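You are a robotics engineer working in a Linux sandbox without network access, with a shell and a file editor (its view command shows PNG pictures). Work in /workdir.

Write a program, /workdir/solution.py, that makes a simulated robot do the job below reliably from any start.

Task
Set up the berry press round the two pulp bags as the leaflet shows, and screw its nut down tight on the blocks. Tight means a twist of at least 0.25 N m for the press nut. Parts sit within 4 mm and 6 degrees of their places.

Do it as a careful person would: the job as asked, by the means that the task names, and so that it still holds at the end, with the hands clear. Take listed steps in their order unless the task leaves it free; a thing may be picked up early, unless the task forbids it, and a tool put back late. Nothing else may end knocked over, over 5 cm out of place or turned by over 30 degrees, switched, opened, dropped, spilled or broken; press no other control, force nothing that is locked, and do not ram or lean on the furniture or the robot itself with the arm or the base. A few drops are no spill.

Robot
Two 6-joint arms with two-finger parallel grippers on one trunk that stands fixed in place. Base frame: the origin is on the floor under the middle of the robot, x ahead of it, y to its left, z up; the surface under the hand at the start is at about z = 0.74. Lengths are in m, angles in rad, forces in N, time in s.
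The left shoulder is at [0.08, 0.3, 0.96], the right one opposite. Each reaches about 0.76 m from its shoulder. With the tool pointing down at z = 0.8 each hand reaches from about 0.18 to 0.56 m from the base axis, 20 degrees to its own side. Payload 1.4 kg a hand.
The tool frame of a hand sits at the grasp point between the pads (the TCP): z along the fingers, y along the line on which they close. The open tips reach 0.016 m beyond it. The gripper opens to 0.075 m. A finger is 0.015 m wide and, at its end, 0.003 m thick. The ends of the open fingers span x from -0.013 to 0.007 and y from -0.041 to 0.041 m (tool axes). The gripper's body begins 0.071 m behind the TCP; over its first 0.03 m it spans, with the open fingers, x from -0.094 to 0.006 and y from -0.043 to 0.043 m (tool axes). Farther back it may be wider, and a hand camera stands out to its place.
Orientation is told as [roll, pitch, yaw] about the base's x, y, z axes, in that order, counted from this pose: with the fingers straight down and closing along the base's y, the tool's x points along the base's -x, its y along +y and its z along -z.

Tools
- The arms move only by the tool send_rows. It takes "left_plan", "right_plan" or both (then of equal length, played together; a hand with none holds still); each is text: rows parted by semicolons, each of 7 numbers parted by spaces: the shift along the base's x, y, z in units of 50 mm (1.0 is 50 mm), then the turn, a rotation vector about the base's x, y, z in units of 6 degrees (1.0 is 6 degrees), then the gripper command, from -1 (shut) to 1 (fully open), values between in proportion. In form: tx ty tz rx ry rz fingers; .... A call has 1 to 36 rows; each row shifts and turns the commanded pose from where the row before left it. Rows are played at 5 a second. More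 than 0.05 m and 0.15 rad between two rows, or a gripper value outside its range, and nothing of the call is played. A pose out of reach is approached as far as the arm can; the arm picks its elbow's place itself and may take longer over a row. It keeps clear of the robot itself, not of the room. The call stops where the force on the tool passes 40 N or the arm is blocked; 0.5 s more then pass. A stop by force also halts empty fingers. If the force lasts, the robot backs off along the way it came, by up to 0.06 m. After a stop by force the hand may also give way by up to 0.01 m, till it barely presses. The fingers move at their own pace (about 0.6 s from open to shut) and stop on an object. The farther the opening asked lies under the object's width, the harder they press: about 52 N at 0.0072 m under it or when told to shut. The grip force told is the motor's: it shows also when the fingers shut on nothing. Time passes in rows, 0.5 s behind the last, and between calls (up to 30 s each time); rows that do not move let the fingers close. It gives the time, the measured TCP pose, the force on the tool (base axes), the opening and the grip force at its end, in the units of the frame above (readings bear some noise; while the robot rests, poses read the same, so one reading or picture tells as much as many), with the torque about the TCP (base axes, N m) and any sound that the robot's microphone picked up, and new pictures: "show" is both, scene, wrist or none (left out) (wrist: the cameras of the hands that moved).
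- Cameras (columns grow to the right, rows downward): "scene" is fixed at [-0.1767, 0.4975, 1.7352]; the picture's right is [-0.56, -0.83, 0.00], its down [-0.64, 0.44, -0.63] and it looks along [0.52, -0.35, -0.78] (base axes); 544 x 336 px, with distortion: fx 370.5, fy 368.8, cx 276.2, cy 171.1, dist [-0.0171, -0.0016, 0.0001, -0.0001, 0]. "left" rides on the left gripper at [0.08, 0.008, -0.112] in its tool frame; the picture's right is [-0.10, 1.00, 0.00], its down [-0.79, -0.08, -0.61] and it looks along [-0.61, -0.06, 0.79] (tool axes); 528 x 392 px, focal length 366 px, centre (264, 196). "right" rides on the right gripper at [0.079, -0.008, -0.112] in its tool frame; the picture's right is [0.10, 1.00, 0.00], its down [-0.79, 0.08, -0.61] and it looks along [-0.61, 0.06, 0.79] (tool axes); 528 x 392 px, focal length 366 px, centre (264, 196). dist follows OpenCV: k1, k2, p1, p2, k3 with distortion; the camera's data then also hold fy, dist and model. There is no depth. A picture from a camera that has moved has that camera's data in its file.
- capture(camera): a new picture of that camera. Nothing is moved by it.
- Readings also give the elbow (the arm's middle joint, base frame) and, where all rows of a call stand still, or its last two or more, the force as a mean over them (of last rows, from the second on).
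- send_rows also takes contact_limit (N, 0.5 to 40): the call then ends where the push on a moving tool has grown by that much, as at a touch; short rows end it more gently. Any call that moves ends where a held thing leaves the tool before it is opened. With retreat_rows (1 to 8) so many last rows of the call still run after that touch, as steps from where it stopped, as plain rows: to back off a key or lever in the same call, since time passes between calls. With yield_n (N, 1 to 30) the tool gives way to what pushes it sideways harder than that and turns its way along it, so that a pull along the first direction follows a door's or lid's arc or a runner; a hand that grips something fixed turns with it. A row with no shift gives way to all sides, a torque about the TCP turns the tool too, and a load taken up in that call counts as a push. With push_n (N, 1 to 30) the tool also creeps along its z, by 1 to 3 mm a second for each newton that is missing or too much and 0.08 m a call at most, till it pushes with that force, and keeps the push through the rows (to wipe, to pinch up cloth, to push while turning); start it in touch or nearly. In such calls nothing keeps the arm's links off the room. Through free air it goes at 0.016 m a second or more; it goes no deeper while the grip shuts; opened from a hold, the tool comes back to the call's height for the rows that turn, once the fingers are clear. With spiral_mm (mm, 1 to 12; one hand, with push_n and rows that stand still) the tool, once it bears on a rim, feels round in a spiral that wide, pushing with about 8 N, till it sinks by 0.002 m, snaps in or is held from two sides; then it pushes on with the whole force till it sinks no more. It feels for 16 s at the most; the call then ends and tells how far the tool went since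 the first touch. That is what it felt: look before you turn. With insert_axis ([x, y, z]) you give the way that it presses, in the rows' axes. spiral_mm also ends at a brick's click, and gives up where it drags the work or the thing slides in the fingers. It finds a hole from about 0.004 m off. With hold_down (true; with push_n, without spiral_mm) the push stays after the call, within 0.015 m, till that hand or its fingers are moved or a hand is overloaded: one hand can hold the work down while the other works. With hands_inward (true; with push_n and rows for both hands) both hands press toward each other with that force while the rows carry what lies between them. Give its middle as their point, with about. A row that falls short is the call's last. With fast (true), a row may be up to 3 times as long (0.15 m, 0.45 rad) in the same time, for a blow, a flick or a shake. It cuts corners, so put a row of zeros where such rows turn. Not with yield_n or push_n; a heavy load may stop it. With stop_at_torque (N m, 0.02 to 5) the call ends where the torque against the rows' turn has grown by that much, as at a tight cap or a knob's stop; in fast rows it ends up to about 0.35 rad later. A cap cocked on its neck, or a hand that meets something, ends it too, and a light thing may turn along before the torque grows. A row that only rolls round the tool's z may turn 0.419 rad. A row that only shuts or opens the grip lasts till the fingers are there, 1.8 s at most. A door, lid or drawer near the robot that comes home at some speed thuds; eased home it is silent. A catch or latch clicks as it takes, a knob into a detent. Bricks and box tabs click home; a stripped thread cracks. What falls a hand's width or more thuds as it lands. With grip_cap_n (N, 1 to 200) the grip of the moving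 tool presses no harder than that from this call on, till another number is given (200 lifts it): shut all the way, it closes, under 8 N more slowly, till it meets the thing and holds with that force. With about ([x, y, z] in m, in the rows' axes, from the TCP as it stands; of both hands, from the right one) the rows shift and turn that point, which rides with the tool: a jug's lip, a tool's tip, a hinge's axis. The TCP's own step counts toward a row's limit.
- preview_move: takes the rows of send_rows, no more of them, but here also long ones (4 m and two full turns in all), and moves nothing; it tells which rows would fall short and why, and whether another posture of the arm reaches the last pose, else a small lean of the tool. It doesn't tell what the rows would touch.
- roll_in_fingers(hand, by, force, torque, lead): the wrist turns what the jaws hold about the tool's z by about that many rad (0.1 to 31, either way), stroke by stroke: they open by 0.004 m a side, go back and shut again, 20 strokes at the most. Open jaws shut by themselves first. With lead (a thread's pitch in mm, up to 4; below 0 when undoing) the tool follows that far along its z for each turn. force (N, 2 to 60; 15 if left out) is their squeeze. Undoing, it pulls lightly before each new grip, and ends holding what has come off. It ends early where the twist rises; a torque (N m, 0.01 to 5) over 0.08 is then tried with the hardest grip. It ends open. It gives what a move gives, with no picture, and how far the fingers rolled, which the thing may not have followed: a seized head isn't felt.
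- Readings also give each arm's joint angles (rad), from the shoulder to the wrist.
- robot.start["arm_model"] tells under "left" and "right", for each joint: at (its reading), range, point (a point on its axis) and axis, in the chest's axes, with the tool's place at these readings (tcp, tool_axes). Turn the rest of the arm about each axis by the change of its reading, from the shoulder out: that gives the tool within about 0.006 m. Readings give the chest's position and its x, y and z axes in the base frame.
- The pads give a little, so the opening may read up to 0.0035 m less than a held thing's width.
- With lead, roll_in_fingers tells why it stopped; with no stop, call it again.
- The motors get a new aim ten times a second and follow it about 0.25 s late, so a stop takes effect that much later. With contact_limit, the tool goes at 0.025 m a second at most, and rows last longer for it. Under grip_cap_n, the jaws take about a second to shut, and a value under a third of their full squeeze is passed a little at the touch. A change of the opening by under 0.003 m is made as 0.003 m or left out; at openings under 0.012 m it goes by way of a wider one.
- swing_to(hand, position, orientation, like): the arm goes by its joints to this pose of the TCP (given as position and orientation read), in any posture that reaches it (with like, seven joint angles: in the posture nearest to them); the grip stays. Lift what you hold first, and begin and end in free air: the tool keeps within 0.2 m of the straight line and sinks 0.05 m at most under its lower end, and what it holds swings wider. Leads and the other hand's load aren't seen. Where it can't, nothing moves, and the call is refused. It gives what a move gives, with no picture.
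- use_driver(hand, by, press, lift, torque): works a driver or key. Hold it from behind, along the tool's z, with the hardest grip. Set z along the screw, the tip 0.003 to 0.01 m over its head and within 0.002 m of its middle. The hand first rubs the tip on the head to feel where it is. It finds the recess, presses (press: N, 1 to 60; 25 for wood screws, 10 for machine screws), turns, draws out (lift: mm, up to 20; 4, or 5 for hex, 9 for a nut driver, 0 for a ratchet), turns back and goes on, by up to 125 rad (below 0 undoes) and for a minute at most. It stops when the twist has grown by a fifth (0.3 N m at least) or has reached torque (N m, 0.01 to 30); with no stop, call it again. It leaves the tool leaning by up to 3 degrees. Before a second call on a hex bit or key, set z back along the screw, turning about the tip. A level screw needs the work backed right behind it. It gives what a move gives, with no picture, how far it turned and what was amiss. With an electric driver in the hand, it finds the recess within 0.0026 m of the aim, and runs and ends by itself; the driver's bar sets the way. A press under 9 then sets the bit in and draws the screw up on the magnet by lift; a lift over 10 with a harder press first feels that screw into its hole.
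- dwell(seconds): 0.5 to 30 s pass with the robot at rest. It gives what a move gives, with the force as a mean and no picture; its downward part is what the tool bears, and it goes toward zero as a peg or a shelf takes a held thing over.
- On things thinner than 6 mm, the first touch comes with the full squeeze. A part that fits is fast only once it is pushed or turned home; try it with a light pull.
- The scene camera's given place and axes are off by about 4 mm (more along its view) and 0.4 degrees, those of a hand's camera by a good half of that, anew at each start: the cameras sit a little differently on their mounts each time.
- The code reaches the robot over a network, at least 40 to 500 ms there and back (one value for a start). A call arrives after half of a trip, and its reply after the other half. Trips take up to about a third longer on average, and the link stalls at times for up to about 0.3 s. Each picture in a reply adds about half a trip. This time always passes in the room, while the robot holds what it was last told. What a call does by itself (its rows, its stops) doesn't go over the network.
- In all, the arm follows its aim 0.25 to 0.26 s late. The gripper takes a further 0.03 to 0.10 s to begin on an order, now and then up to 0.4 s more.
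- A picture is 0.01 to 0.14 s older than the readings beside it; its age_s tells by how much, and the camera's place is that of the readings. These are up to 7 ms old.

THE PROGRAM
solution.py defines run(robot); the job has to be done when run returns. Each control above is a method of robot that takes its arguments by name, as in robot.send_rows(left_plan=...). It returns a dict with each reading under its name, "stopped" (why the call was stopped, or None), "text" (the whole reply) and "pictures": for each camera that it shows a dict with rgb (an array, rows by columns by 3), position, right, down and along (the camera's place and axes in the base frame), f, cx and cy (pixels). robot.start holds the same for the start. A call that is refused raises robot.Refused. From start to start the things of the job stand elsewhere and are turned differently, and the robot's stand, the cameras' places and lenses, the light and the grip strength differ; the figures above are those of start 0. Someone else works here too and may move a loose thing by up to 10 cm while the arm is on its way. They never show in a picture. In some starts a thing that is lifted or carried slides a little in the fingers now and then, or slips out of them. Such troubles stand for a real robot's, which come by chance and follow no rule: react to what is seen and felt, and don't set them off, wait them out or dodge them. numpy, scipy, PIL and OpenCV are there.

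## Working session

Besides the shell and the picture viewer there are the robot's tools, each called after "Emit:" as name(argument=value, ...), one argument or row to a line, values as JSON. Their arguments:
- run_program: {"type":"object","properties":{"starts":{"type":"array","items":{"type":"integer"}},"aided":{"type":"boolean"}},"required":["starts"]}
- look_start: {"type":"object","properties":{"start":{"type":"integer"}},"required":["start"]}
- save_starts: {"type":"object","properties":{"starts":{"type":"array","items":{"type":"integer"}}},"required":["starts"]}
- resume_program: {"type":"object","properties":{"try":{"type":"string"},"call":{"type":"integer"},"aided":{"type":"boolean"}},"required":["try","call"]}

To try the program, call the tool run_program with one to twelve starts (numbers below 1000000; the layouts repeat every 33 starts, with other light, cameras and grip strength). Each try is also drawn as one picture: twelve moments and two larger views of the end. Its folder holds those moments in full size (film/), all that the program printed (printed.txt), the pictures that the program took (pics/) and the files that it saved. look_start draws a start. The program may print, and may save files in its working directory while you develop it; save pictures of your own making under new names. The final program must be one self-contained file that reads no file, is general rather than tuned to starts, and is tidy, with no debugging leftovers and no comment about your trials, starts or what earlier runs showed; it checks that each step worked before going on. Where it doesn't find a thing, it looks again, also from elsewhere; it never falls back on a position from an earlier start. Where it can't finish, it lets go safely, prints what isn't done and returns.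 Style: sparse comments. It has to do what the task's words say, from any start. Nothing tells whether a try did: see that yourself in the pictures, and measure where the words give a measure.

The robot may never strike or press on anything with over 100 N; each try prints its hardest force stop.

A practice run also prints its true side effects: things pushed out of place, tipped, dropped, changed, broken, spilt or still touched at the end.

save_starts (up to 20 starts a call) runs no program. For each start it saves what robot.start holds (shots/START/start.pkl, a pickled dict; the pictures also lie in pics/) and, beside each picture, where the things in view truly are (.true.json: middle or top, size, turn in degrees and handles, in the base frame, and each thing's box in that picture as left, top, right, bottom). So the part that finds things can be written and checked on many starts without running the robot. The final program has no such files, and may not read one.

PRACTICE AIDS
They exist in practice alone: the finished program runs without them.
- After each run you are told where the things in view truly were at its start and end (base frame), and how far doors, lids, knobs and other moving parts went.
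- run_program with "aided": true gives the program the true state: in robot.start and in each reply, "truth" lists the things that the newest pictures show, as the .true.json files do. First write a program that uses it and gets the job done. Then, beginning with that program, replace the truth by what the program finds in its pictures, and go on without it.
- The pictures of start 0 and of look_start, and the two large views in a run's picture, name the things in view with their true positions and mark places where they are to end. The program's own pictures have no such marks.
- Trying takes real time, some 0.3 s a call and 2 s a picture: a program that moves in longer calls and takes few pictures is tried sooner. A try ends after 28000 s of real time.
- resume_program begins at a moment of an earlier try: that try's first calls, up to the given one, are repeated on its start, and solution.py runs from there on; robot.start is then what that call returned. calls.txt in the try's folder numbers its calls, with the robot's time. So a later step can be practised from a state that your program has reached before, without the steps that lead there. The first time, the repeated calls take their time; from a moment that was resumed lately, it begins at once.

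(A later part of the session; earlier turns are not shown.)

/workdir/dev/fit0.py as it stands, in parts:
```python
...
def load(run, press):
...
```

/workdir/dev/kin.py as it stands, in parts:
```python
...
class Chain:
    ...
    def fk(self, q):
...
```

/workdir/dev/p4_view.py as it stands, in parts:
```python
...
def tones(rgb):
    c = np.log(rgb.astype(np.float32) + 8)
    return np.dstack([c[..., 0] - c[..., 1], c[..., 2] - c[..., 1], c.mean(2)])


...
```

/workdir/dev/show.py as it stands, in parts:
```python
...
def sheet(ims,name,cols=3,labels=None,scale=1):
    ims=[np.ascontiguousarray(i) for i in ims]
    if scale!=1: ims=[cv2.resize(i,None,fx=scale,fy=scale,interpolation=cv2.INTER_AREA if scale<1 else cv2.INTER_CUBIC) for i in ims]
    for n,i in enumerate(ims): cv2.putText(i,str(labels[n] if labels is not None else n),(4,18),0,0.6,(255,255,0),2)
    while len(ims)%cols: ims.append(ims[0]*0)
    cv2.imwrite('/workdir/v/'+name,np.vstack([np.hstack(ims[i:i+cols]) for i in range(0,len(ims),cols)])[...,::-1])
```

```bash
cd /workdir; cat dev/par.py dev/kin.py dev/mot0.py dev/show.py dev/room.py; cat solution.py
```

```text
exec(open('/workdir/dev/p1_base.py').read()); exec(open('/workdir/dev/p2_mesh.py').read()); exec(open('/workdir/dev/p4_view.py').read())
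PAR = dict(
 press=dict(Ro=108., Rb=106., Ri=104.5, Rf=103., zb=26., zt=45., zf=31., Rp=63., zp=35., rib=85., ribw=1.2, ribz=42., rs=7., zs=200., rc=4.5, zc=4., f0=105., f1=135., fw=13., fz=4., l0=90., l1=102., lw=12., sp0=104., spz=33., spl=36., spa=0.35, spr=7.),
 half=dict(ri=66., ro=75., w=10.6, a=22.5, h=95., b0=14., b1=26., b2=68., b3=80., rb=77., ba=88., sx=9., sy=83., sr=7.5, si=4.5, s0=56., s1=76.),
 board=dict(R=64., x0=10., t=12., b0=25., b1=45., bl=42., h=36.),
 bag=dict(R0=56., R1=62., R2=62., R3=58., R4=50., z1=10., z2=46., z3=57., h=62., x0=10., x1=10., x2=10., x3=11., x4=15.),
 nut=dict(R=34., t=5., r=15., h=36., ri=7.5, az=27., ar=5., bx=52., br=8.),
 block=dict(l=55., w=13., h=26.),
 holder=dict(l=56., w=20., h=28., sx=33., sl=17., sw=5., sh=48.),
)
for k in PAR: PAR[k]['z0'] = 0.3
def segment(R, x0, n=17):
    a = np.linspace(-1, 1, n) * math.acos(x0 / R)
    return np.c_[R * np.cos(a), R * np.sin(a)]
def build(kind, d):
    class P: pass
    p = P(); p.__dict__.update(d)
    if kind == 'press':
        s = [(lathe([(p.Rb, p.zb), (p.Ro, p.zt), (p.Ri, p.zt), (p.Rf, p.zf)], 48), RED), (lathe([(p.Rp, p.zf), (p.Rp, p.zp)], 40), RED),
             (box(-p.rib, p.rib, -p.ribw, p.ribw, p.zf, p.ribz), RED), (lathe([(p.rs, p.zp), (p.rs, p.zs - p.zc), (p.rc, p.zs)], 16), STEEL),
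             (moved(lathe([(p.spr, 0), (p.spr, p.spl)], 16), (-p.sp0, 0, p.spz), (0, -math.pi / 2 - p.spa, 0)), RED)]
        for a in (0, 120, 240):
            s += [(moved(box(p.l0, p.f1, -p.fw, p.fw, 0, p.fz), turn=(0, 0, a * DEG)), RED), (moved(box(p.l0, p.l1, -p.lw, p.lw, p.fz, p.zb), turn=(0, 0, a * DEG)), RED)]
    if kind == 'half':
        s = [(moved(box(p.ri, p.ro, -p.w, p.w, p.z0, p.h), turn=(0, 0, (i - 3.5) * p.a * DEG)), WOOD) for i in range(8)]
        for z0, z1 in ((p.b0, p.b1), (p.b2, p.b3)):
            s.append((np.array([moved(np.array([(p.ro, 0, z0), (p.rb, 0, z0), (p.rb, 0, z1), (p.ro, 0, z1)]), turn=(0, 0, a * DEG)) for a in np.linspace(-p.ba, p.ba, 17)]), DARK))
        s += [(moved(lathe([(p.sr, p.s0), (p.sr, p.s1), (p.si, p.s1), (p.si, p.s0 + 1)], 16), (p.sx, y, 0)), DARK) for y in (-p.sy, p.sy)]
    if kind == 'board':
        s = [(prism(segment(p.R, p.x0), p.z0, p.t), WOOD), (box(p.b0, p.b1, -p.bl, p.bl, p.t, p.h), WOOD)]
    if kind == 'bag':
        s = [(np.array([np.c_[segment(R, x), np.full(17, z)] for R, x, z in [(p.R0, p.x0, p.z0), (p.R1, p.x1, p.z1), (p.R2, p.x2, p.z2), (p.R3, p.x3, p.z3), (p.R4, p.x4, p.h)]]), PURPLE)]
    if kind == 'nut':
        s = [(lathe([(p.R, p.z0), (p.R, p.t)], 32), DARK), (lathe([(p.r, p.t), (p.r, p.h), (p.ri, p.h), (p.ri, p.t + 1)], 24), DARK)]
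        prof = [(p.ar, p.r - 1), (p.ar, p.bx - p.br * 0.8)] + [(p.br * math.cos(a), p.bx + p.br * math.sin(a)) for a in np.array([-25, 0, 25, 50, 75]) * DEG]
        s += [(moved(lathe(prof, 12), (0, 0, p.az), (0, a * math.pi / 2, 0)), DARK) for a in (-1, 1)]
    if kind == 'block': s = [(box(-p.l, p.l, -p.w, p.w, p.z0, p.h), WOOD)]
    if kind == 'holder': s = [(box(-p.l, p.l, -p.w, p.w, p.z0, p.h), WOOD)] + [(box(x - p.sl, x + p.sl, -p.sw, p.sw, p.h, p.sh), BRASS) for x in (-p.sx, p.sx)]
    return Shape(s)
FINGER = [(16, 7.5, -3, 0.2, 2), (6, 7.5, -12, 0, 4), (-12, 7.5, -25, 0.5, 7), (-40, 8, -52, 2.5, 18), (-53, 8.5, -74, 3.6, 23), (-62, 8.5, -92, 3.8, 23)]
def finger(sg, m=DARK):
    return (np.array([[(x0, sg * y0, z), (x0, sg * y1, z), (x1, sg * y1, z), (x1, sg * y0, z)] for z, x0, x1, y0, y1 in FINGER], float), m)
FING = {1: Shape([finger(1), (box(-92, 9, -36, 24, -72, -60), UNSEEN)]), -1: Shape([finger(-1), (box(-92, 9, -24, 36, -72, -60), UNSEEN)])}
PALM = Shape([(box(-94, 6, -44, 44, -88, -71), UNSEEN)])
def overlay(view, eye, things, scale=2, which=None, gamma=0.8):
    r = Render(view, eye, things)
    im = cv2.resize((255 * (view.rgb / 255.) ** gamma).astype(np.uint8), None, fx=scale, fy=scale, interpolation=cv2.INTER_CUBIC)
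    for k, (s, T) in enumerate(things):
        e = r.edges(k, 4.0)
        if e is None: continue
        for u, v in view.project(apply(inv(eye) @ T, e['points'])):
            cv2.circle(im, (int((u + .5) * scale * 8 - 4), int((v + .5) * scale * 8 - 4)), 7, (0, 255, 0), -1, cv2.LINE_AA, 3)
    return im
import math
import numpy as np
import cv2
from scipy.spatial.transform import Rotation as Rot

DOWN = np.diag([-1.0, 1.0, -1.0])
def rotv(v): return cv2.Rodrigues(np.asarray(v, float))[0]
def logr(R): return Rot.from_matrix(R).as_rotvec()
def rz(a): return rotv([0, 0, a])
def rpy_to_R(o): return Rot.from_euler('xyz', o).as_matrix() @ DOWN
def R_to_rpy(R): return Rot.from_matrix(R @ DOWN).as_euler('xyz')
def pose(R, p):
    T = np.eye(4); T[:3, :3] = R; T[:3, 3] = p; return T

class Chain:
    J = [0, 1, 3, 4, 5, 6]
    def __init__(self, start, side):
        m = start['arm_model'][side]
        C = np.array(start['chest axes']).T; c = np.array(start['chest position'])
        self.q0 = np.array(m['at'])[self.J]
        self.lim = np.array(m['range'])[self.J]
        self.pts = np.array(m['point'])[self.J] @ C.T + c
        ax = np.array(m['axis'])[self.J] @ C.T
        self.ax = ax / np.linalg.norm(ax, axis=1)[:, None]
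        R = C @ np.array(m['tool_axes']).T
        u, _, vt = np.linalg.svd(R)
        self.T0 = pose(u @ vt, C @ np.array(m['tcp']) + c)
    def fk(self, q):
        R = np.eye(3); t = np.zeros(3); ax = []; pts = []
        for i in range(6):
            ax.append(R @ self.ax[i]); pts.append(R @ self.pts[i] + t)
            r = rotv(self.ax[i] * (q[i] - self.q0[i]))
            t = t + R @ (self.pts[i] - r @ self.pts[i]); R = R @ r
        T = pose(R, t) @ self.T0
        ax = np.array(ax); pts = np.array(pts)
        return T, np.vstack([np.cross(ax, T[:3, 3] - pts).T, ax.T]), pts
    def ik(self, T, q=None, margin=0.0):
        q = self.q0.copy() if q is None else q.copy()
        for it in range(60):
            F, J, _ = self.fk(q)
            e = np.r_[T[:3, 3] - F[:3, 3], logr(T[:3, :3] @ F[:3, :3].T)]
            if np.abs(e).max() < 1e-4: break
            d = J.T @ np.linalg.solve(J @ J.T + 1e-5 * np.eye(6), e)
            q = np.clip(q + d * min(1, 0.4 / np.abs(d).max()), self.lim[:, 0] + margin, self.lim[:, 1] - margin)
        return q, np.abs(e).max() < 1e-3
from kin import *
import pickle
class Bot:
    def __init__(s, robot):
        s.r = robot; s.last = dict(robot.start)
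        s.ch = {k: Chain(robot.start, k) for k in ('left', 'right')}
        s.cmd = {k: s.T(k) for k in s.ch}; s.g = {k: 1.0 for k in s.ch}; s.n = 0; s.log = []
    def T(s, k): return pose(rpy_to_R(s.last[k + '_orientation']), s.last[k + '_position'])
    def q(s, k): return np.array(s.last[k + '_joint angles'])[Chain.J]
    def take(s, o):
        s.last.update(o); s.log.append(o); return o
    def go(s, k, T, g=None, v=0.04, w=0.12, hold=0, **kw):
        if g is not None: s.g[k] = g
        A = s.cmd[k]
        d = T[:3, 3] - A[:3, 3]; r = logr(T[:3, :3] @ A[:3, :3].T)
        n = max(1, int(np.ceil(max(np.linalg.norm(d) / v, np.linalg.norm(r) / w))))
        rows = [list(d / n / 0.05) + list(r / n / np.radians(6)) + [s.g[k]]] * n + [[0] * 6 + [s.g[k]]] * hold
        for i in range(0, len(rows), 36):
            o = s.take(s.r.send_rows(**{k + '_plan': ';'.join(' '.join('%.5f' % x for x in r) for r in rows[i:i + 36])}, **kw))
        s.cmd[k] = T
        M = s.T(k)
        print(k, 'cmd', T[:3, 3].round(4), 'err mm', ((M[:3, 3] - T[:3, 3]) * 1000).round(1), 'deg', np.degrees(logr(M[:3, :3] @ T[:3, :3].T)).round(2), 'F', o[k + '_contact_force'], o['stopped'])
        return o
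    def snap(s, k):
        return s.take(s.r.capture(camera=k))
    def save(s, name='log.pkl'):
        pickle.dump([s.r.start] + s.log, open(name, 'wb'))
    def az(s, k, p):
        b = s.ch[k].pts[0]; return math.atan2(p[1] - b[1], p[0] - b[0])
    def tp(s, k, p, pitch=0, roll=0, az=None):
        a = s.az(k, p) if az is None else az
        return pose(rz(a) @ rotv([0, np.radians(pitch), 0]) @ rz(np.radians(roll)) @ DOWN, p)

def campose(p):
    R = np.array([p['right'], p['down'], p['along']], float).T
    u, _, vt = np.linalg.svd(R)
    return pose(u @ vt, p['position'])
HAND = np.array([[0, y, 0.016] for y in (-0.041, 0.041)] + [[x, y, z] for x in (-0.094, 0.01) for y in (-0.09, 0.09) for z in (-0.07, -0.12)]
                + [[x, y, z] for x in (0.06, 0.115) for y in (-0.03, 0.03) for z in (-0.09, -0.14)] + [[0, 0, 0.016], [-0.044, 0, -0.2]])
class Viewer(Bot):
    def __init__(s, robot):
        super().__init__(robot)
        s.X = {k: np.linalg.inv(s.T(k)) @ campose(robot.start['pictures'][k]) for k in s.ch}
        s.rng = np.random.default_rng(0); s.qc = {k: s.q(k) for k in s.ch}
        s.obs = [(np.array(t['centre'][:2]), np.hypot(*t['size'][:2]) / 2, t['foot_top_z'][1]) for t in robot.start['truth'] if t['name'] != 'leaflet']
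    def clear(s, k, q):
        T, _, pts = s.ch[k].fk(q)
        P = np.vstack([HAND @ T[:3, :3].T + T[:3, 3], pts[3:] - [0, 0, 0.04]])
        if P[:, 2].min() < 0.775 or P[:, 0].min() < 0.17: return False
        if ((P[:, 0] > 0.64) & (P[:, 1] > -0.05)).any() or P[:, 0].max() > 0.8 or np.abs(P[:, 1]).max() > 0.6: return False
        if (P[:, 1] * (1 if k == 'left' else -1)).min() < -0.2: return False
        for c, r, h in s.obs:
            if ((np.linalg.norm(P[:, :2] - c, axis=1) < r + 0.035) & (P[:, 2] < h + 0.03)).any(): return False
        return True
    def goq(s, k, q, g=None):
        if g is not None: s.g[k] = g
        c = s.ch[k]; a = s.qc[k]
        n = int(max(1, np.ceil(np.abs(q - a).max() / 0.1), np.ceil(np.linalg.norm(c.fk(q)[0][:3, 3] - c.fk(a)[0][:3, 3]) / 0.035)))
        while True:
            Ts = [s.cmd[k]] + [c.fk(a + (q - a) * (i + 1) / n)[0] for i in range(n)]
            rows = np.array([np.r_[(B[:3, 3] - A[:3, 3]) / 0.05, logr(B[:3, :3] @ A[:3, :3].T) / np.radians(6), s.g[k]] for A, B in zip(Ts, Ts[1:])])
            if np.linalg.norm(rows[:, :3], axis=1).max() < 0.95 and np.linalg.norm(rows[:, 3:6], axis=1).max() < 1.38: break
            n += 1
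        for i in range(0, n, 36):
            o = s.take(s.r.send_rows(**{k + '_plan': ';'.join(' '.join('%.5f' % x for x in r) for r in rows[i:i + 36])}))
            if o['stopped'] or 'out of reach' in o['text']: print('PROBLEM', o['text'])
        s.cmd[k] = Ts[-1]; s.qc[k] = q.copy()
    def pathok(s, k, a, b): return all(s.clear(k, a + (b - a) * t) for t in np.linspace(0, 1, 12))
    def travel(s, k, q):
        a = s.qc[k]
        if s.pathok(k, a, q): return s.goq(k, q)
        for i in range(300):
            m = (a + q) / 2 + s.rng.normal(size=6) * 0.3
            if (m > s.ch[k].lim[:, 0] + 0.1).all() and (m < s.ch[k].lim[:, 1] - 0.1).all() and s.pathok(k, a, m) and s.pathok(k, m, q):
                s.goq(k, m); return s.goq(k, q)
        print('no path')
    def views(s, k, P, d, n, el=(15, 90), pix=(264, 125)):
        out = []; c = s.ch[k]
        for i in range(1500):
            az = s.rng.uniform(0, 2 * np.pi); e = np.radians(s.rng.uniform(*el))
            u = np.array([np.cos(az) * np.cos(e), np.sin(az) * np.cos(e), np.sin(e)])
            v = np.array([(pix[0] - 264) / 366, (pix[1] - 196) / 366, 1]); v /= np.linalg.norm(v)
            R = rotv(u * s.rng.uniform(0, 2 * np.pi)) @ Rot.align_vectors([-u], [v])[0].as_matrix()
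            T = pose(R, P + u * d) @ np.linalg.inv(s.X[k])
            if T[2, 2] > -0.1: continue
            q, ok = c.ik(T, margin=0.12)
            if ok and abs(q[4] - 1.57) < 1.2 and s.clear(k, q): out.append((u, q))
            if len(out) > 40: break
        if not out: return []
        sel = [max(out, key=lambda a: a[0][2])]
        while len(sel) < n:
            sel.append(max(out, key=lambda a: min(np.linalg.norm(a[0] - b[0]) for b in sel)))
        return [a[1] for a in sel]
    def tour(s, k, qs):
        qs = list(qs)
        while qs:
            i = int(np.argmin([np.abs(q - s.qc[k]).max() for q in qs]))
            s.travel(k, qs.pop(i)); s.snap(k)
import pickle,cv2,sys,numpy as np
def pics(run):
    L=pickle.load(open(f'/workdir/runs/{run}/log.pkl','rb'))
    out=[]; last={}
    for o in L:
        last.update({k:v for k,v in o.items() if k!='pictures'})
        for k,p in o.get('pictures',{}).items():
            if k!='scene': out.append(dict(p,cam=k,read=dict(last)))
    return L[0],out
def sheet(ims,name,cols=3,labels=None,scale=1):
    ims=[np.ascontiguousarray(i) for i in ims]
    if scale!=1: ims=[cv2.resize(i,None,fx=scale,fy=scale,interpolation=cv2.INTER_AREA if scale<1 else cv2.INTER_CUBIC) for i in ims]
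    for n,i in enumerate(ims): cv2.putText(i,str(labels[n] if labels is not None else n),(4,18),0,0.6,(255,255,0),2)
    while len(ims)%cols: ims.append(ims[0]*0)
    cv2.imwrite('/workdir/v/'+name,np.vstack([np.hstack(ims[i:i+cols]) for i in range(0,len(ims),cols)])[...,::-1])
import sys; sys.path.insert(0,'/workdir/dev')
from par import *
import pickle,json
from show import sheet
def topview(p,z,x=(-0.2,1.1),y=(-0.9,0.9),res=0.004):
    X,Y=np.meshgrid(np.arange(x[1],x[0],-res),np.arange(y[1],y[0],-res),indexing='ij')
    R=np.array([p['right'],p['down'],p['along']]); K=np.array([[p['f'],0,p['cx']],[0,p['fy'],p['cy']],[0,0,1]])
    C=(np.stack([X,Y,X*0+z],-1).reshape(-1,3)-p['position'])@R.T
    uv=cv2.projectPoints(C,np.zeros(3),np.zeros(3),K,np.array(p['dist']))[0].reshape(X.shape+(2,)).astype(np.float32)
    im=cv2.remap((255*(p['rgb']/255.)**.7).astype(np.uint8),uv,None,cv2.INTER_CUBIC)
    return im,X,Y
ims=[]
for i in range(33):
    d=pickle.load(open(f'/workdir/shots/{i}/start.pkl','rb')); p=d['pictures']['scene']
    im,X,Y=topview(p,0.79); t=tones(im); red=(t[...,0]>0.42)&(t[...,0]-t[...,1]>0.45)&(t[...,1]>-0.2)&(X>0.3)&(X<0.7)&(abs(Y)<0.3)
    blue=(t[...,1]-t[...,0]>0.1)
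    disc=cv2.circle(np.zeros((53,53),np.float32),(26,26),25,1,-1)
    sc=cv2.filter2D(red.astype(np.float32)-blue,-1,disc); a=np.unravel_index(sc.argmax(),sc.shape)
    im,X,Y=topview(p,0.74); t=tones(im); blue=cv2.morphologyEx((t[...,1]-t[...,0]>0.1).astype(np.uint8),cv2.MORPH_OPEN,np.ones((7,7)))
    n,lab,st,_=cv2.connectedComponentsWithStats(blue); m=np.isin(lab,1+np.flatnonzero(st[1:,4]>2000))
    (cx,cy),(w,h),an=cv2.minAreaRect(np.c_[X[m],Y[m]].astype(np.float32))
    print(i,'press %.3f %.3f'%(X[a],Y[a]),'table x %.2f %.2f y %.2f %.2f'%(X[m].min(),X[m].max(),Y[m].min(),Y[m].max()),'ang %.1f'%((an+45)%90-45))
    if i in (5,6,27,28,32,11,7,21):
        for x in np.arange(0,1.01,0.1): cv2.line(im,(0,int((1.1-x)/.004)),(450,int((1.1-x)/.004)),(255,255,0) if abs(x-.5)>.01 and x else (255,0,0),1)
        ims.append(im)
sheet(ims,'a.png',4,[5,6,7,11,21,27,28,32])
import sys, os
sys.path.insert(0, '/workdir/dev')
from mot0 import *
import io, contextlib
def run(robot):
    b = Bot(robot); rec = []; rng = np.random.default_rng(int(abs(robot.start['left_position'][1]) * 1e4))
    for k, sg in (('right', -1), ('left', 1)):
        c = b.ch[k]
        def goq(q, hold=0, **kw):
            with contextlib.redirect_stdout(io.StringIO()):
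                o = b.go(k, c.fk(q)[0], hold=hold, **kw)
            qm = c.ik(b.T(k), b.q(k))[0]
            rec.append((k, q.copy(), qm, hold, b.q(k), o[k + '_contact_force'], o[k + '_wrist_torque'], o['clock']))
            return qm
        for p, pitch, roll in (([0.47, sg * 0.12, 0.97], -28, 0), ([0.36, sg * 0.3, 0.92], 0, 70)):
            q0 = c.ik(b.tp(k, p, pitch, roll))[0]
            goq(q0); q = q0.copy()
            for i in range(6): goq(q)
            for i in range(30):
                q = q0 + (q - q0) * 0.7 + rng.normal(size=6) * np.array([1, 1, 1, 2, 2, 2]) * rng.choice([0.004, 0.012, 0.025])
                goq(q, hold=int(rng.choice([0, 2])))
        goq(c.q0)
    pickle.dump(rec, open('rec.pkl', 'wb'))
```

```bash
cd /workdir/dev; cat > room.py <<'EOF'
import sys; sys.path.insert(0,'/workdir/dev')
from par import *
import pickle,json
from show import sheet
def topview(p,z,x=(-0.2,1.1),y=(-0.9,0.9),res=0.004):
    X,Y=np.meshgrid(np.arange(x[1],x[0],-res),np.arange(y[1],y[0],-res),indexing='ij')
    R=np.array([p['right'],p['down'],p['along']]); K=np.array([[p['f'],0,p['cx']],[0,p['fy'],p['cy']],[0,0,1]])
    C=(np.stack([X,Y,X*0+z],-1).reshape(-1,3)-p['position'])@R.T
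    uv=cv2.projectPoints(C,np.zeros(3),np.zeros(3),K,np.array(p['dist']))[0].reshape(X.shape+(2,)).astype(np.float32)
    im=cv2.remap(p['rgb'],uv,None,cv2.INTER_CUBIC)
    return im,X,Y
ims=[]
for i in range(33):
    d=pickle.load(open(f'/workdir/shots/{i}/start.pkl','rb')); p=d['pictures']['scene']
    im,X,Y=topview(p,0.74); t=tones(cv2.GaussianBlur(im,(0,0),1.5)); tone=np.median(t[(X>0.3)&(X<0.85)&(abs(Y)<0.5)],0)
    isblue=lambda t:(np.abs(t[...,:2]-tone[:2]).max(2)<0.05)&(t[...,2]>tone[2]-0.7)
    blue=cv2.morphologyEx(isblue(t).astype(np.uint8),cv2.MORPH_OPEN,np.ones((7,7)))
    n,lab,st,_=cv2.connectedComponentsWithStats(blue); m=np.isin(lab,1+np.flatnonzero(st[1:,4]>3000))
    im2,X,Y=topview(p,0.79); t=tones(im2); u=t-tone; red=(u[...,0]>0.65)&(u[...,1]>-0.3)&(u[...,1]<0.1)&(X>0.3)&(X<0.7)&(abs(Y)<0.3)
    disc=cv2.circle(np.zeros((53,53),np.float32),(26,26),25,1,-1)
    sc=cv2.filter2D(red.astype(np.float32)-isblue(t),-1,disc); a=np.unravel_index(sc.argmax(),sc.shape)
    if not m.any(): print(i,'none'); continue
    (cx,cy),(w,h),an=cv2.minAreaRect(np.c_[X[m],Y[m]].astype(np.float32))
    print(i,'press %.3f %.3f'%(X[a],Y[a]),'table x %.2f %.2f y %.2f %.2f'%(X[m].min(),X[m].max(),Y[m].min(),Y[m].max()),'ang %.1f'%((an+45)%90-45), np.round(p['position'],2))
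    if i in (5,6,27,28,32,11,7,21):
        im=(255*(im/255.)**.7).astype(np.uint8)
        for x in np.arange(0,1.01,0.1): cv2.line(im,(0,int((1.1-x)/.004)),(450,int((1.1-x)/.004)),(255,255,0) if abs(x-.5)>.01 and x else (255,0,0),1)
        ims.append(im)
sheet(ims,'a.png',4,[5,6,7,11,21,27,28,32])
EOF
python room.py
```

```text
0 none
1 none
2 none
3 press 0.496 0.144 table x -0.05 0.93 y -0.90 0.38 ang -22.4 [-0.32  0.79  1.81]
4 none
5 none
6 press 0.484 0.024 table x -0.04 0.87 y -0.29 0.46 ang -44.7 [-0.08 -0.42  1.72]
7 press 0.476 -0.028 table x -0.06 1.10 y -0.90 0.33 ang 0.0 [-0.22  1.28  1.99]
8 none
9 none
10 press 0.480 -0.020 table x -0.20 1.10 y -0.90 0.82 ang 0.0 [-0.51  1.43  1.25]
11 press 0.548 0.016 table x 0.28 0.79 y 0.20 0.62 ang 1.0 [0.24 0.58 1.81]
12 none
13 press 0.456 -0.020 table x -0.03 0.22 y -0.19 0.38 ang 0.0 [-0.64  0.89  2.14]
14 none
15 press 0.376 -0.188 table x -0.05 0.87 y -0.90 0.37 ang -0.5 [-0.47  1.07  2.01]
16 press 0.480 0.188 table x -0.04 1.10 y -0.90 0.39 ang 0.0 [-0.26  0.65  1.47]
17 none
18 none
19 none
20 none
21 none
22 none
23 press 0.540 0.024 table x -0.03 0.87 y -0.39 0.34 ang -9.1 [-0.66  1.52  2.29]
24 none
25 none
26 none
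27 press 0.544 0.028 table x 0.29 0.98 y -0.57 0.59 ang 0.0 [ 0.2  -0.25  1.94]
28 none
29 none
30 none
31 press 0.548 -0.080 table x 0.28 1.00 y -0.68 0.52 ang 0.0 [-0.22  0.5   2.  ]
32 press 0.524 0.140 table x 0.27 0.99 y -0.47 0.74 ang 0.3 [-0.33  0.65  1.96]
```

```bash
cd /workdir/dev; python - <<'EOF'
import sys; sys.path.insert(0,'/workdir/dev')
from par import *
import pickle,json
from show import sheet
def topview(p,z,x=(-0.2,1.1),y=(-0.9,0.9),res=0.005):
    X,Y=np.meshgrid(np.arange(x[1],x[0],-res),np.arange(y[1],y[0],-res),indexing='ij')
    R=np.array([p['right'],p['down'],p['along']]); K=np.array([[p['f'],0,p['cx']],[0,p['fy'],p['cy']],[0,0,1]])
    C=(np.stack([X,Y,X*0+z],-1).reshape(-1,3)-p['position'])@R.T
    uv=cv2.projectPoints(C,np.zeros(3),np.zeros(3),K,np.array(p['dist']))[0].reshape(X.shape+(2,)).astype(np.float32)
    im=cv2.remap(p['rgb'],uv,None,cv2.INTER_CUBIC)
    return im,X,Y
ims=[]
for i in range(20):
    d=pickle.load(open(f'/workdir/shots/{i}/start.pkl','rb')); p=d['pictures']['scene']
    im,X,Y=topview(p,0.74)
    im=(255*(im/255.)**.7).astype(np.uint8)
    for x in (0,0.2,0.5): cv2.line(im,(0,int((1.1-x)/.005)),(360,int((1.1-x)/.005)),(255,255,0),1)
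    cv2.line(im,(180,0),(180,260),(255,255,0),1)
    ims.append(im)
sheet(ims,'a.png',5)
EOF
```

```text
(no output)
```

View /workdir/v/a.png

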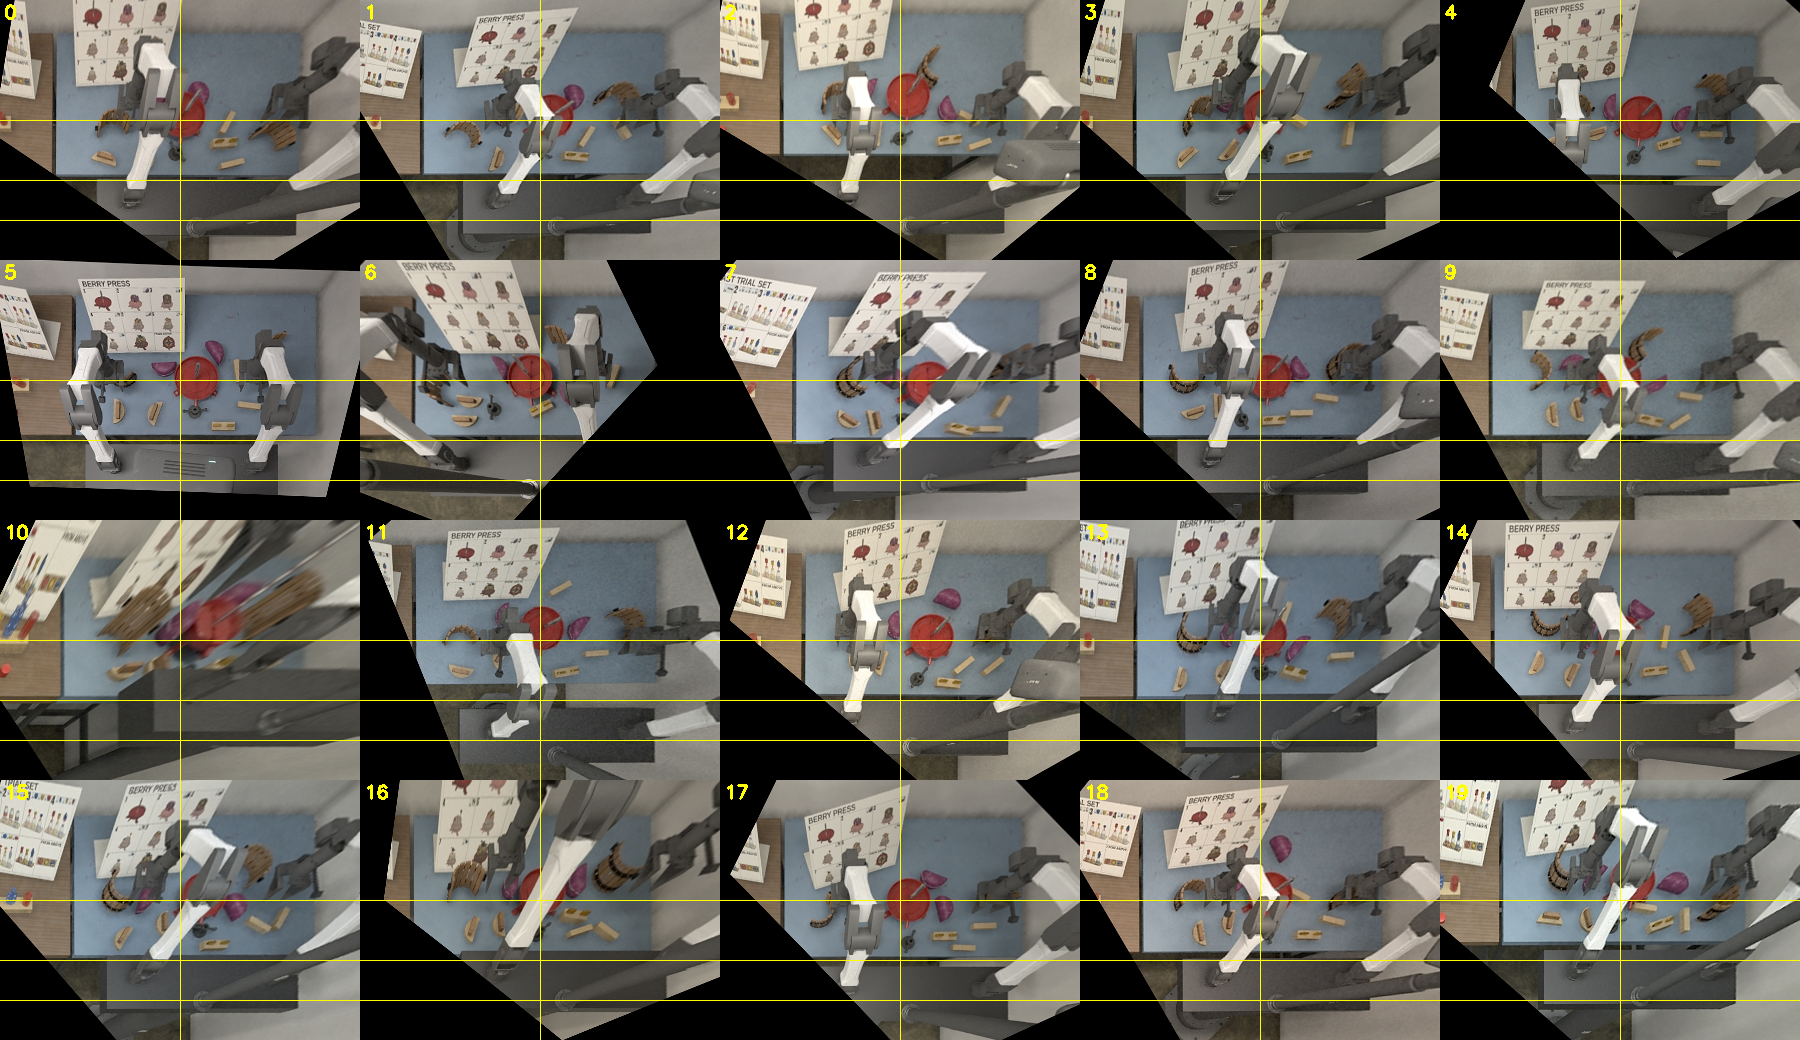

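```bash
cd /workdir/dev; python - <<'EOF'
import sys; sys.path.insert(0,'/workdir/dev')
from par import *
import pickle,json
from show import sheet
def topview(p,z,x=(-0.2,1.1),y=(-0.9,0.9),res=0.005):
    X,Y=np.meshgrid(np.arange(x[1],x[0],-res),np.arange(y[1],y[0],-res),indexing='ij')
    R=np.array([p['right'],p['down'],p['along']]); K=np.array([[p['f'],0,p['cx']],[0,p['fy'],p['cy']],[0,0,1]])
    C=(np.stack([X,Y,X*0+z],-1).reshape(-1,3)-p['position'])@R.T
    uv=cv2.projectPoints(C,np.zeros(3),np.zeros(3),K,np.array(p['dist']))[0].reshape(X.shape+(2,)).astype(np.float32)
    im=cv2.remap(p['rgb'],uv,None,cv2.INTER_CUBIC)
    return im,X,Y
ims=[]
for i in range(20,33):
    d=pickle.load(open(f'/workdir/shots/{i}/start.pkl','rb')); p=d['pictures']['scene']
    im,X,Y=topview(p,0.74)
    im=(255*(im/255.)**.7).astype(np.uint8)
    for x in (0,0.2,0.5): cv2.line(im,(0,int((1.1-x)/.005)),(360,int((1.1-x)/.005)),(255,255,0),1)
    cv2.line(im,(180,0),(180,260),(255,255,0),1)
    ims.append(im)
sheet(ims,'a.png',5,list(range(20,33)))
np.set_printoptions(linewidth=200,precision=1,suppress=True)
for run in ('008_start0','008_start7'):
    rec=pickle.load(open(f'/workdir/runs/{run}/rec.pkl','rb'))
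    print(run,len(rec))
    if run=='008_start0':
      for i in range(0,38):
        k,qc,qm,h,qr,F,Tq,t=rec[i]
        d=(qc-rec[i-1][1])*1e3 if i else qc*0
        print(i,h,'step',d,'err',(qm-qc)*1e3, 'moved',(qm-rec[i-1][2])*1e3 if i else 0,'%.1f'%t)
EOF
```

```text
008_start0 150
0 0 step [0. 0. 0. 0. 0. 0.] err [ -1.6   0.6   2.5  10.5 -12.8   8.3] moved 0 1.8
1 0 step [0. 0. 0. 0. 0. 0.] err [-0.2  1.7  0.9  4.  -8.5  6.8] moved [ 1.4  1.1 -1.6 -6.5  4.3 -1.5] 2.6
2 0 step [0. 0. 0. 0. 0. 0.] err [-0.3  2.   0.4  4.2 -8.5  6.7] moved [-0.1  0.4 -0.5  0.2 -0.  -0.1] 3.5
3 0 step [0. 0. 0. 0. 0. 0.] err [-0.3  2.   0.4  4.2 -8.5  6.7] moved [0. 0. 0. 0. 0. 0.] 4.3
4 0 step [0. 0. 0. 0. 0. 0.] err [-0.4  2.4 -0.1  4.3 -8.5  6.6] moved [-0.1  0.4 -0.5  0.2 -0.  -0.1] 5.2
5 0 step [0. 0. 0. 0. 0. 0.] err [-0.4  2.4 -0.1  4.3 -8.5  6.6] moved [ 0. -0. -0.  0. -0.  0.] 6.0
6 0 step [0. 0. 0. 0. 0. 0.] err [-0.4  2.4 -0.1  4.3 -8.5  6.6] moved [0. 0. 0. 0. 0. 0.] 6.9
7 0 step [ 16.   -0.8   9.6  20.   14.7 -15.7] err [ -3.3   5.3  -8.7  -7.7 -13.9   7.4] moved [ 13.2   2.1   1.1   7.9   9.3 -15. ] 7.8
8 2 step [ -1.3  -4.1  -2.4 -10.7   1.4  -0. ] err [-1.8  8.2 -6.1  3.9 -8.2  7.6] moved [ 0.2 -1.2  0.1  1.   7.1  0.2] 9.1
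9 2 step [-3.5 -4.5 -3.   8.6 45.6  6. ] err [ 0.1  6.9 -0.4 -5.9 -7.2  2.8] moved [-1.7 -5.8  2.7 -1.2 46.6  1.2] 10.3
10 0 step [ -9.7  -0.9  -0.6  -7.2 -17.    4.8] err [ 3.4 10.  -7.3  3.6  8.1 -1.4] moved [-6.3  2.2 -7.5  2.3 -1.7  0.6] 11.2
11 0 step [ -5.   16.6  19.2  16.9 -63.  -32.3] err [ 1.7  4.  -9.9 -7.1 14.2 13.8] moved [ -6.8  10.6  16.6   6.2 -56.9 -17. ] 12.1
12 2 step [  7.4  -0.6 -23.5 -33.2   4.5  39.9] err [-1.1  4.2 -5.8 14.9  1.4 -7.4] moved [  4.6  -0.4 -19.3 -11.2  -8.3  18.7] 13.3
13 0 step [-13.9 -35.   24.1  65.9  -7.1 -81.2] err [  3.2   8.5  -6.1 -20.1   7.1  21. ] moved [ -9.6 -30.7  23.8  30.9  -1.5 -52.8] 14.2
14 0 step [  2.4  -1.7 -34.4  10.4  41.5  87.4] err [  2.7   5.4   5.4 -16.8 -11.1 -16.1] moved [  1.9  -4.9 -22.8  13.7  23.3  50.3] 15.0
15 0 step [ -1.1   9.7   4.9 -28.5  16.   -3.3] err [  1.7   0.7  -9.3  15.6 -11.6  -4. ] moved [-2.1  5.  -9.7  3.8 15.4  8.8] 15.9
16 2 step [ 2.1  6.2 -4.6 -8.5 -3.   1.7] err [ 0.8 -0.8 -1.6 10.4 -8.  -4.6] moved [  1.3   4.7   3.1 -13.7   0.6   1.1] 17.1
17 2 step [ -1.9  17.5   3.9 -19.4  -8.5  -4. ] err [-0.  -3.8  0.6 11.1 -0.9 -1.3] moved [ -2.8  14.5   6.2 -18.7  -1.4  -0.7] 18.4
18 2 step [  2.5   2.2   0.4  -3.7 -23.3  -6. ] err [ 0.2 -0.6 -2.1  7.6  7.9  3.5] moved [  2.7   5.5  -2.3  -7.2 -14.6  -1.1] 19.6
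19 0 step [ -7.1 -20.8  -9.4 -25.9 -61.5 -65.6] err [ 1.1  7.8  0.3 18.4 15.1 16.6] moved [ -6.2 -12.4  -7.  -15.  -54.4 -52.5] 20.5
20 2 step [ 6.7  5.   2.7  0.1 17.  18.4] err [-0.1  4.  -6.5 14.5 -3.5 -7.3] moved [ 5.4  1.1 -4.2 -3.8 -1.6 -5.5] 21.7
21 2 step [11.7  3.7  5.5  5.2 17.2 -3.1] err [ -3.9   1.4  -5.8   8.6 -13.9  -5.3] moved [ 7.9  1.1  6.2 -0.7  6.9 -1.1] 22.9
22 0 step [-1.   2.7  1.5 -2.4  8.  15.5] err [ -1.8  -3.8   3.9   6.8 -10.2  -9.5] moved [ 1.1 -2.5 11.2 -4.3 11.6 11.3] 23.8
23 2 step [ 9.6  1.  35.8 -4.9 24.6 63.2] err [ -2.2  -2.6   1.5   6.1 -10.9 -10.2] moved [ 9.2  2.3 33.5 -5.6 24.  62.5] 25.0
24 2 step [ 3.4 -5.7 -9.1  0.1 -7.3 -6. ] err [-1.2  2.8  4.2  3.9 -0.3 -0.4] moved [ 4.4 -0.4 -6.4 -2.2  3.2  3.8] 26.3
25 0 step [  -3.7   -2.9  -16.4   47.2 -113.1   15.3] err [ -0.6   5.5   2.  -16.1  24.6  -7.6] moved [ -3.2  -0.1 -18.6  27.2 -88.2   8.1] 27.1
26 2 step [-6.   5.4 -3.1 -5.  27.8 -2.3] err [ -1.6   2.4  -0.8  -2.9 -11.   -2.5] moved [-7.   2.3 -5.9  8.1 -7.8  2.8] 28.4
27 0 step [ 21.5  17.8   0.2  11.5 -48.5 -37.9] err [ -1.1  -2.4   0.9 -10.8  16.7  10.3] moved [ 21.9  13.    1.9   3.6 -20.8 -25.1] 29.2
28 2 step [ -7.8  -0.2   3.7 -14.7  51.9  -0.5] err [-1.2 -0.1  2.1  4.6 -9.2  4.6] moved [-7.9  2.   4.9  0.7 26.  -6.2] 30.5
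29 0 step [-12.7  -5.7  -4.9   7.   20.9  10.3] err [ 2.6  4.5  4.2 -3.5 -8.2 -3.8] moved [-8.9 -1.1 -2.9 -1.2 21.9  1.9] 31.3
30 2 step [17.9  6.8 12.3 38.9 10.8 21.2] err [ -1.7   2.3  -5.5  -7.5  -8.8 -10.6] moved [13.7  4.7  2.6 34.8 10.2 14.4] 32.5
31 0 step [ -6.2  36.4 -32.9 -15.2  67.7  46.7] err [  0.2  -1.6   1.5   8.2 -16.  -13.4] moved [ -4.3  32.5 -25.9   0.6  60.5  43.9] 33.4
32 0 step [-2.8 -6.6  7.4 -7.5 23.6 -6. ] err [ -0.7   3.1  -2.    8.2 -15.1  -2.7] moved [-3.7 -1.9  3.8 -7.6 24.5  4.7] 34.2
33 2 step [ -8.9  -8.   10.8 -13.2 -21.1 -22.7] err [ 0.2  8.4 -6.  10.4  5.2 12.5] moved [ -8.   -2.8   6.8 -11.   -0.8  -7.5] 35.5
34 2 step [  8.8   6.3   6.2   2.1 -10.2  -9. ] err [-3.   4.1 -8.2  8.9  5.1  5.7] moved [  5.6   2.    4.    0.6 -10.3 -15.8] 36.7
35 0 step [-14.4  37.1 -17.3  49.4  27.8  -7.3] err [ 1.5 -0.6 -2.5 -9.8 -6.4  9.2] moved [ -9.9  32.4 -11.5  30.7  16.2  -3.8] 37.6
36 2 step [ -3.3 -27.6   8.  -26.5  -4.3 -11.9] err [ 0.6  5.3 -4.6 11.1 -2.   3.9] moved [ -4.2 -21.7   5.9  -5.5   0.1 -17.2] 38.8
37 0 step [ -282.6  -244.9   431.8   201.5   -32.8 -1106.9] err [  5.   13.2 -14.7  -1.8  -9.7  39.1] moved [ -278.2  -237.    421.8   188.5   -40.5 -1071.7] 41.1
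008_start7 150
```

View /workdir/v/a.png

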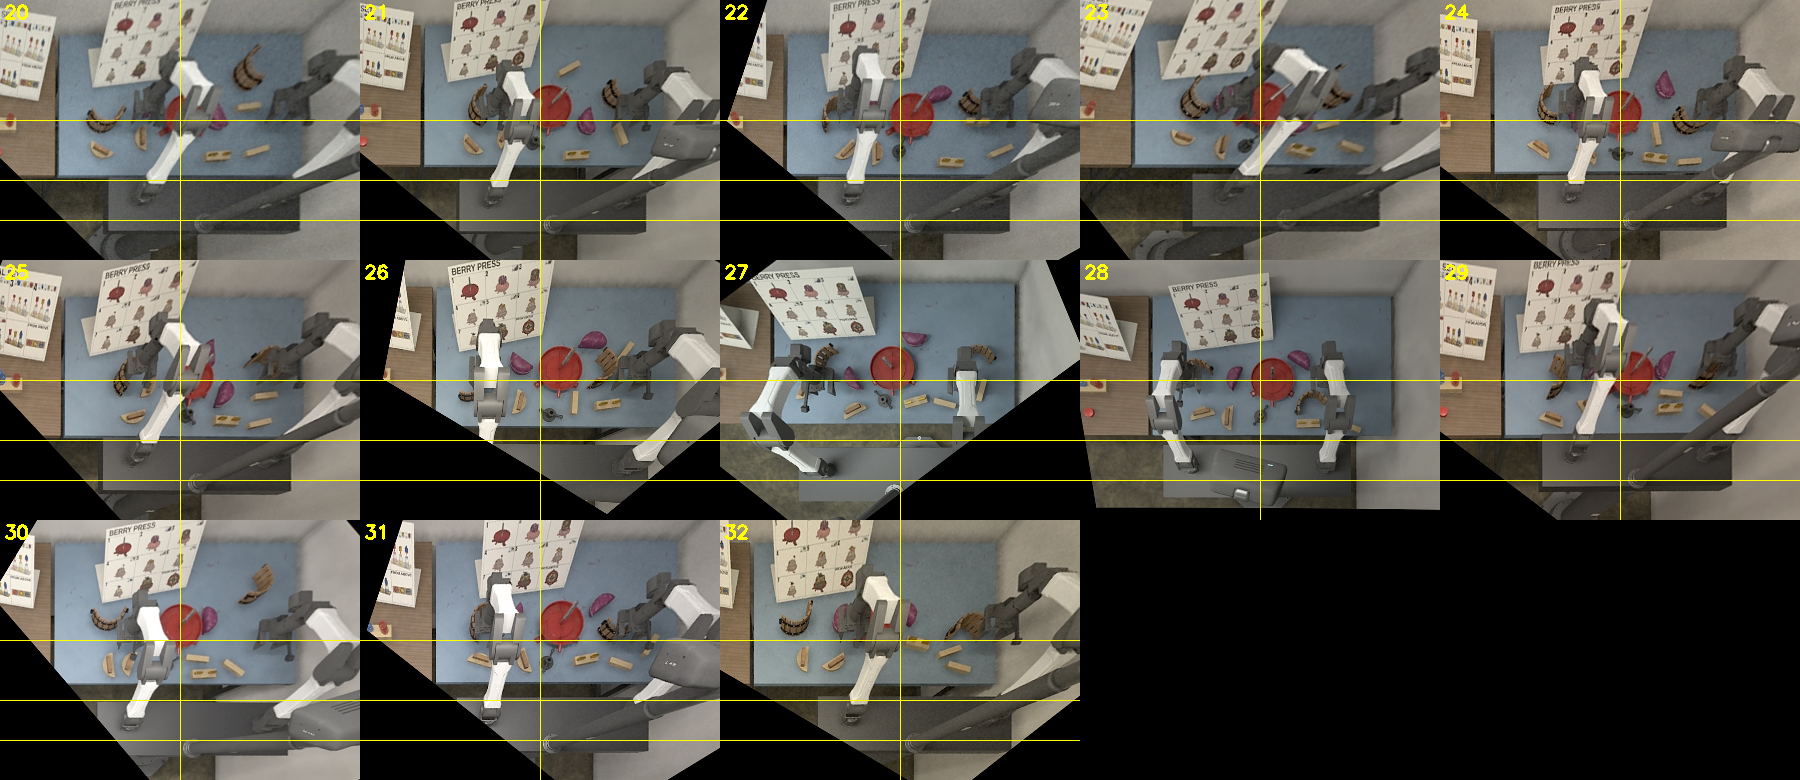

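```bash
cd /workdir/dev; cat > fr.py <<'EOF'
from kin import *
import pickle
np.set_printoptions(linewidth=220,precision=1,suppress=True)
from scipy.optimize import least_squares
for run,s in (('008_start0',0),('008_start7',7)):
    st=pickle.load(open(f'/workdir/shots/{s}/start.pkl','rb'))
    rec=pickle.load(open(f'/workdir/runs/{run}/rec.pkl','rb'))
    for a0 in (0,37,75,112):
        R=rec[a0:a0+37]; c=Chain(st,R[0][0])
        qc=np.array([r[1] for r in R]); qm=np.array([r[2] for r in R]); h=np.array([r[3] for r in R])
        e=(qm-qc)*1e3; step=np.diff(qc,axis=0)*1e3; pre=e[:-1]-step; post=e[1:]
        pre,post,hh=pre[6:],post[6:],h[7:]
        res=[];par=[]
        for j in range(6):
            f=lambda p:(p[0]+(p[1]+p[2]*(hh==0))*np.tanh((pre[:,j]-p[0])/p[3])-post[:,j])
            o=least_squares(f,[0,8,1,10],bounds=([-20,0,-20,1],[20,50,20,60])); res.append(o.fun); par.append(o.x)
        res=np.array(res).T; J=c.fk(qc.mean(0))[1]
        print(run,R[0][0],a0,'bias',np.array(par)[:,0],'band',np.array(par)[:,1],'extra',np.array(par)[:,2],'sc',np.array(par)[:,3])
        print('   res joint',res.std(0),'cart',(res@J.T).std(0),' raw cart',(post@J.T).mean(0),(post@J.T).std(0), 'corr23 %.2f'%np.corrcoef(res[:,1],res[:,2])[0,1])
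EOF
python fr.py
```

```text
008_start0 right 0 bias [-0.5  3.4 -2.7  2.7  0.8  0.4] band [ 1.4  4.4  2.2 12.4 12.2 13.1] extra [ 1.4 -0.   3.6  5.9  3.3  3.3] sc [ 8.2  5.3 19.4 21.4 22.2 31.4]
   res joint [1.2 1.8 3.7 2.7 3.4 2.6] cart [0.6 0.7 0.8 2.8 2.5 3.3]  raw cart [-0.1  0.3 -0.6  0.9  3.5  0.6] [ 2.4  1.7  1.6  8.4  9.8 10.9] corr23 -0.69
008_start0 right 37 bias [ 1.2  5.7 -4.7  2.3  1.4  2.1] band [ 2.   3.9  2.1 10.5  9.2 11. ] extra [-0.7 -0.4 -0.7  1.8  2.4  1.6] sc [11.2  5.3  2.4 17.1 14.1 14.3]
   res joint [1.5 2.2 2.5 2.  1.7 2.5] cart [0.7 0.4 0.4 1.7 2.4 2.4]  raw cart [ 0.8  0.1 -0.1 -2.   0.9 -2.9] [ 2.   1.3  1.1  8.5  9.8 10.7] corr23 -0.79
008_start0 left 75 bias [ 0.  -1.8  4.8 -2.9  0.2  0.6] band [ 1.5  7.5  0.  13.3  9.1 13.5] extra [-1.1 -1.3 -6.3  4.2  3.1  1.2] sc [ 5.7 19.4 34.6 42.2 16.  15.8]
   res joint [1.3 2.7 3.7 4.6 2.3 2.2] cart [0.8 0.6 1.2 3.1 4.9 2.3]  raw cart [-0.5  0.2 -0.7  0.6  0.3 -2.2] [ 1.8  1.5  2.   7.5 10.1 11. ] corr23 -0.55
008_start0 left 112 bias [-2.1 -1.   5.6 -3.6  2.4 -2.8] band [ 1.3  3.6  7.3  6.3  9.4 11. ] extra [1.1 0.2 1.3 2.  5.1 4.4] sc [ 5.8  7.9 48.9  7.2 20.2 14.3]
   res joint [1.3 2.7 2.5 2.6 1.7 2.5] cart [0.6 0.4 0.5 1.7 3.1 2.3]  raw cart [-1.4  1.2 -1.   3.4  2.4 -2.4] [ 1.8  1.4  0.9  8.6  7.1 10.6] corr23 -0.68
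008_start7 right 0 bias [ 1.   1.2 -0.3  0.2  0.4 -0.1] band [ 0.6  3.2 14.8  9.9  7.7 14.8] extra [ 3.5  3.3 -0.8  4.5  5.4  0.2] sc [19.9 16.2 60.  13.9 23.1 20. ]
   res joint [1.6 2.9 5.7 4.5 2.7 2.9] cart [1.1 0.5 1.1 2.7 4.5 2.9]  raw cart [-0.6  0.5 -0.2  1.   2.5 -0.7] [ 2.   2.1  1.9  9.  10.9 11.5] corr23 -0.76
008_start7 right 37 bias [-1.1  0.4 -3.2  0.4 -1.1 -0.2] band [ 2.9  3.6  4.9  7.5  9.6 10.6] extra [-0.9 -1.  -0.9  3.9  2.   2.4] sc [12.8  4.4  1.  11.1 13.9 12.2]
   res joint [2.3 2.4 3.3 3.3 1.5 2.6] cart [1.  0.7 0.6 1.7 4.1 2.5]  raw cart [ 0.2  0.   0.   2.  -0.7 -1.6] [1.5 1.5 1.1 7.5 7.4 9. ] corr23 -0.58
008_start7 left 75 bias [ 0.9 -1.5  5.1 -1.1  0.9  1.2] band [ 2.6  5.8  5.7 14.9  9.7 11.1] extra [-0.4  1.3 11.   5.5  2.   2.5] sc [21.  10.1 60.  26.3 11.6 13.8]
   res joint [2.1 3.4 5.  2.9 1.7 2.2] cart [0.9 1.1 0.9 1.7 2.9 2.3]  raw cart [-0.1 -0.2 -0.3  0.2 -2.4 -0. ] [ 2.4  2.1  1.7  8.2 11.4  7.8] corr23 -0.80
008_start7 left 112 bias [ 1.6  1.  -1.2  2.   0.8  0.6] band [ 3.4  4.1  1.7 12.   8.2  9.8] extra [-1.2  6.3  0.8 -2.7  6.9  3.3] sc [16.3 14.3  3.3 10.1 19.2 12. ]
   res joint [2.2 3.6 4.3 3.4 2.1 2.1] cart [1.2 0.6 1.1 2.1 3.7 2.2]  raw cart [-0.1 -0.5 -0.6  0.2  4.1  2.5] [2.1 1.8 1.7 9.8 7.9 8.2] corr23 -0.37
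```

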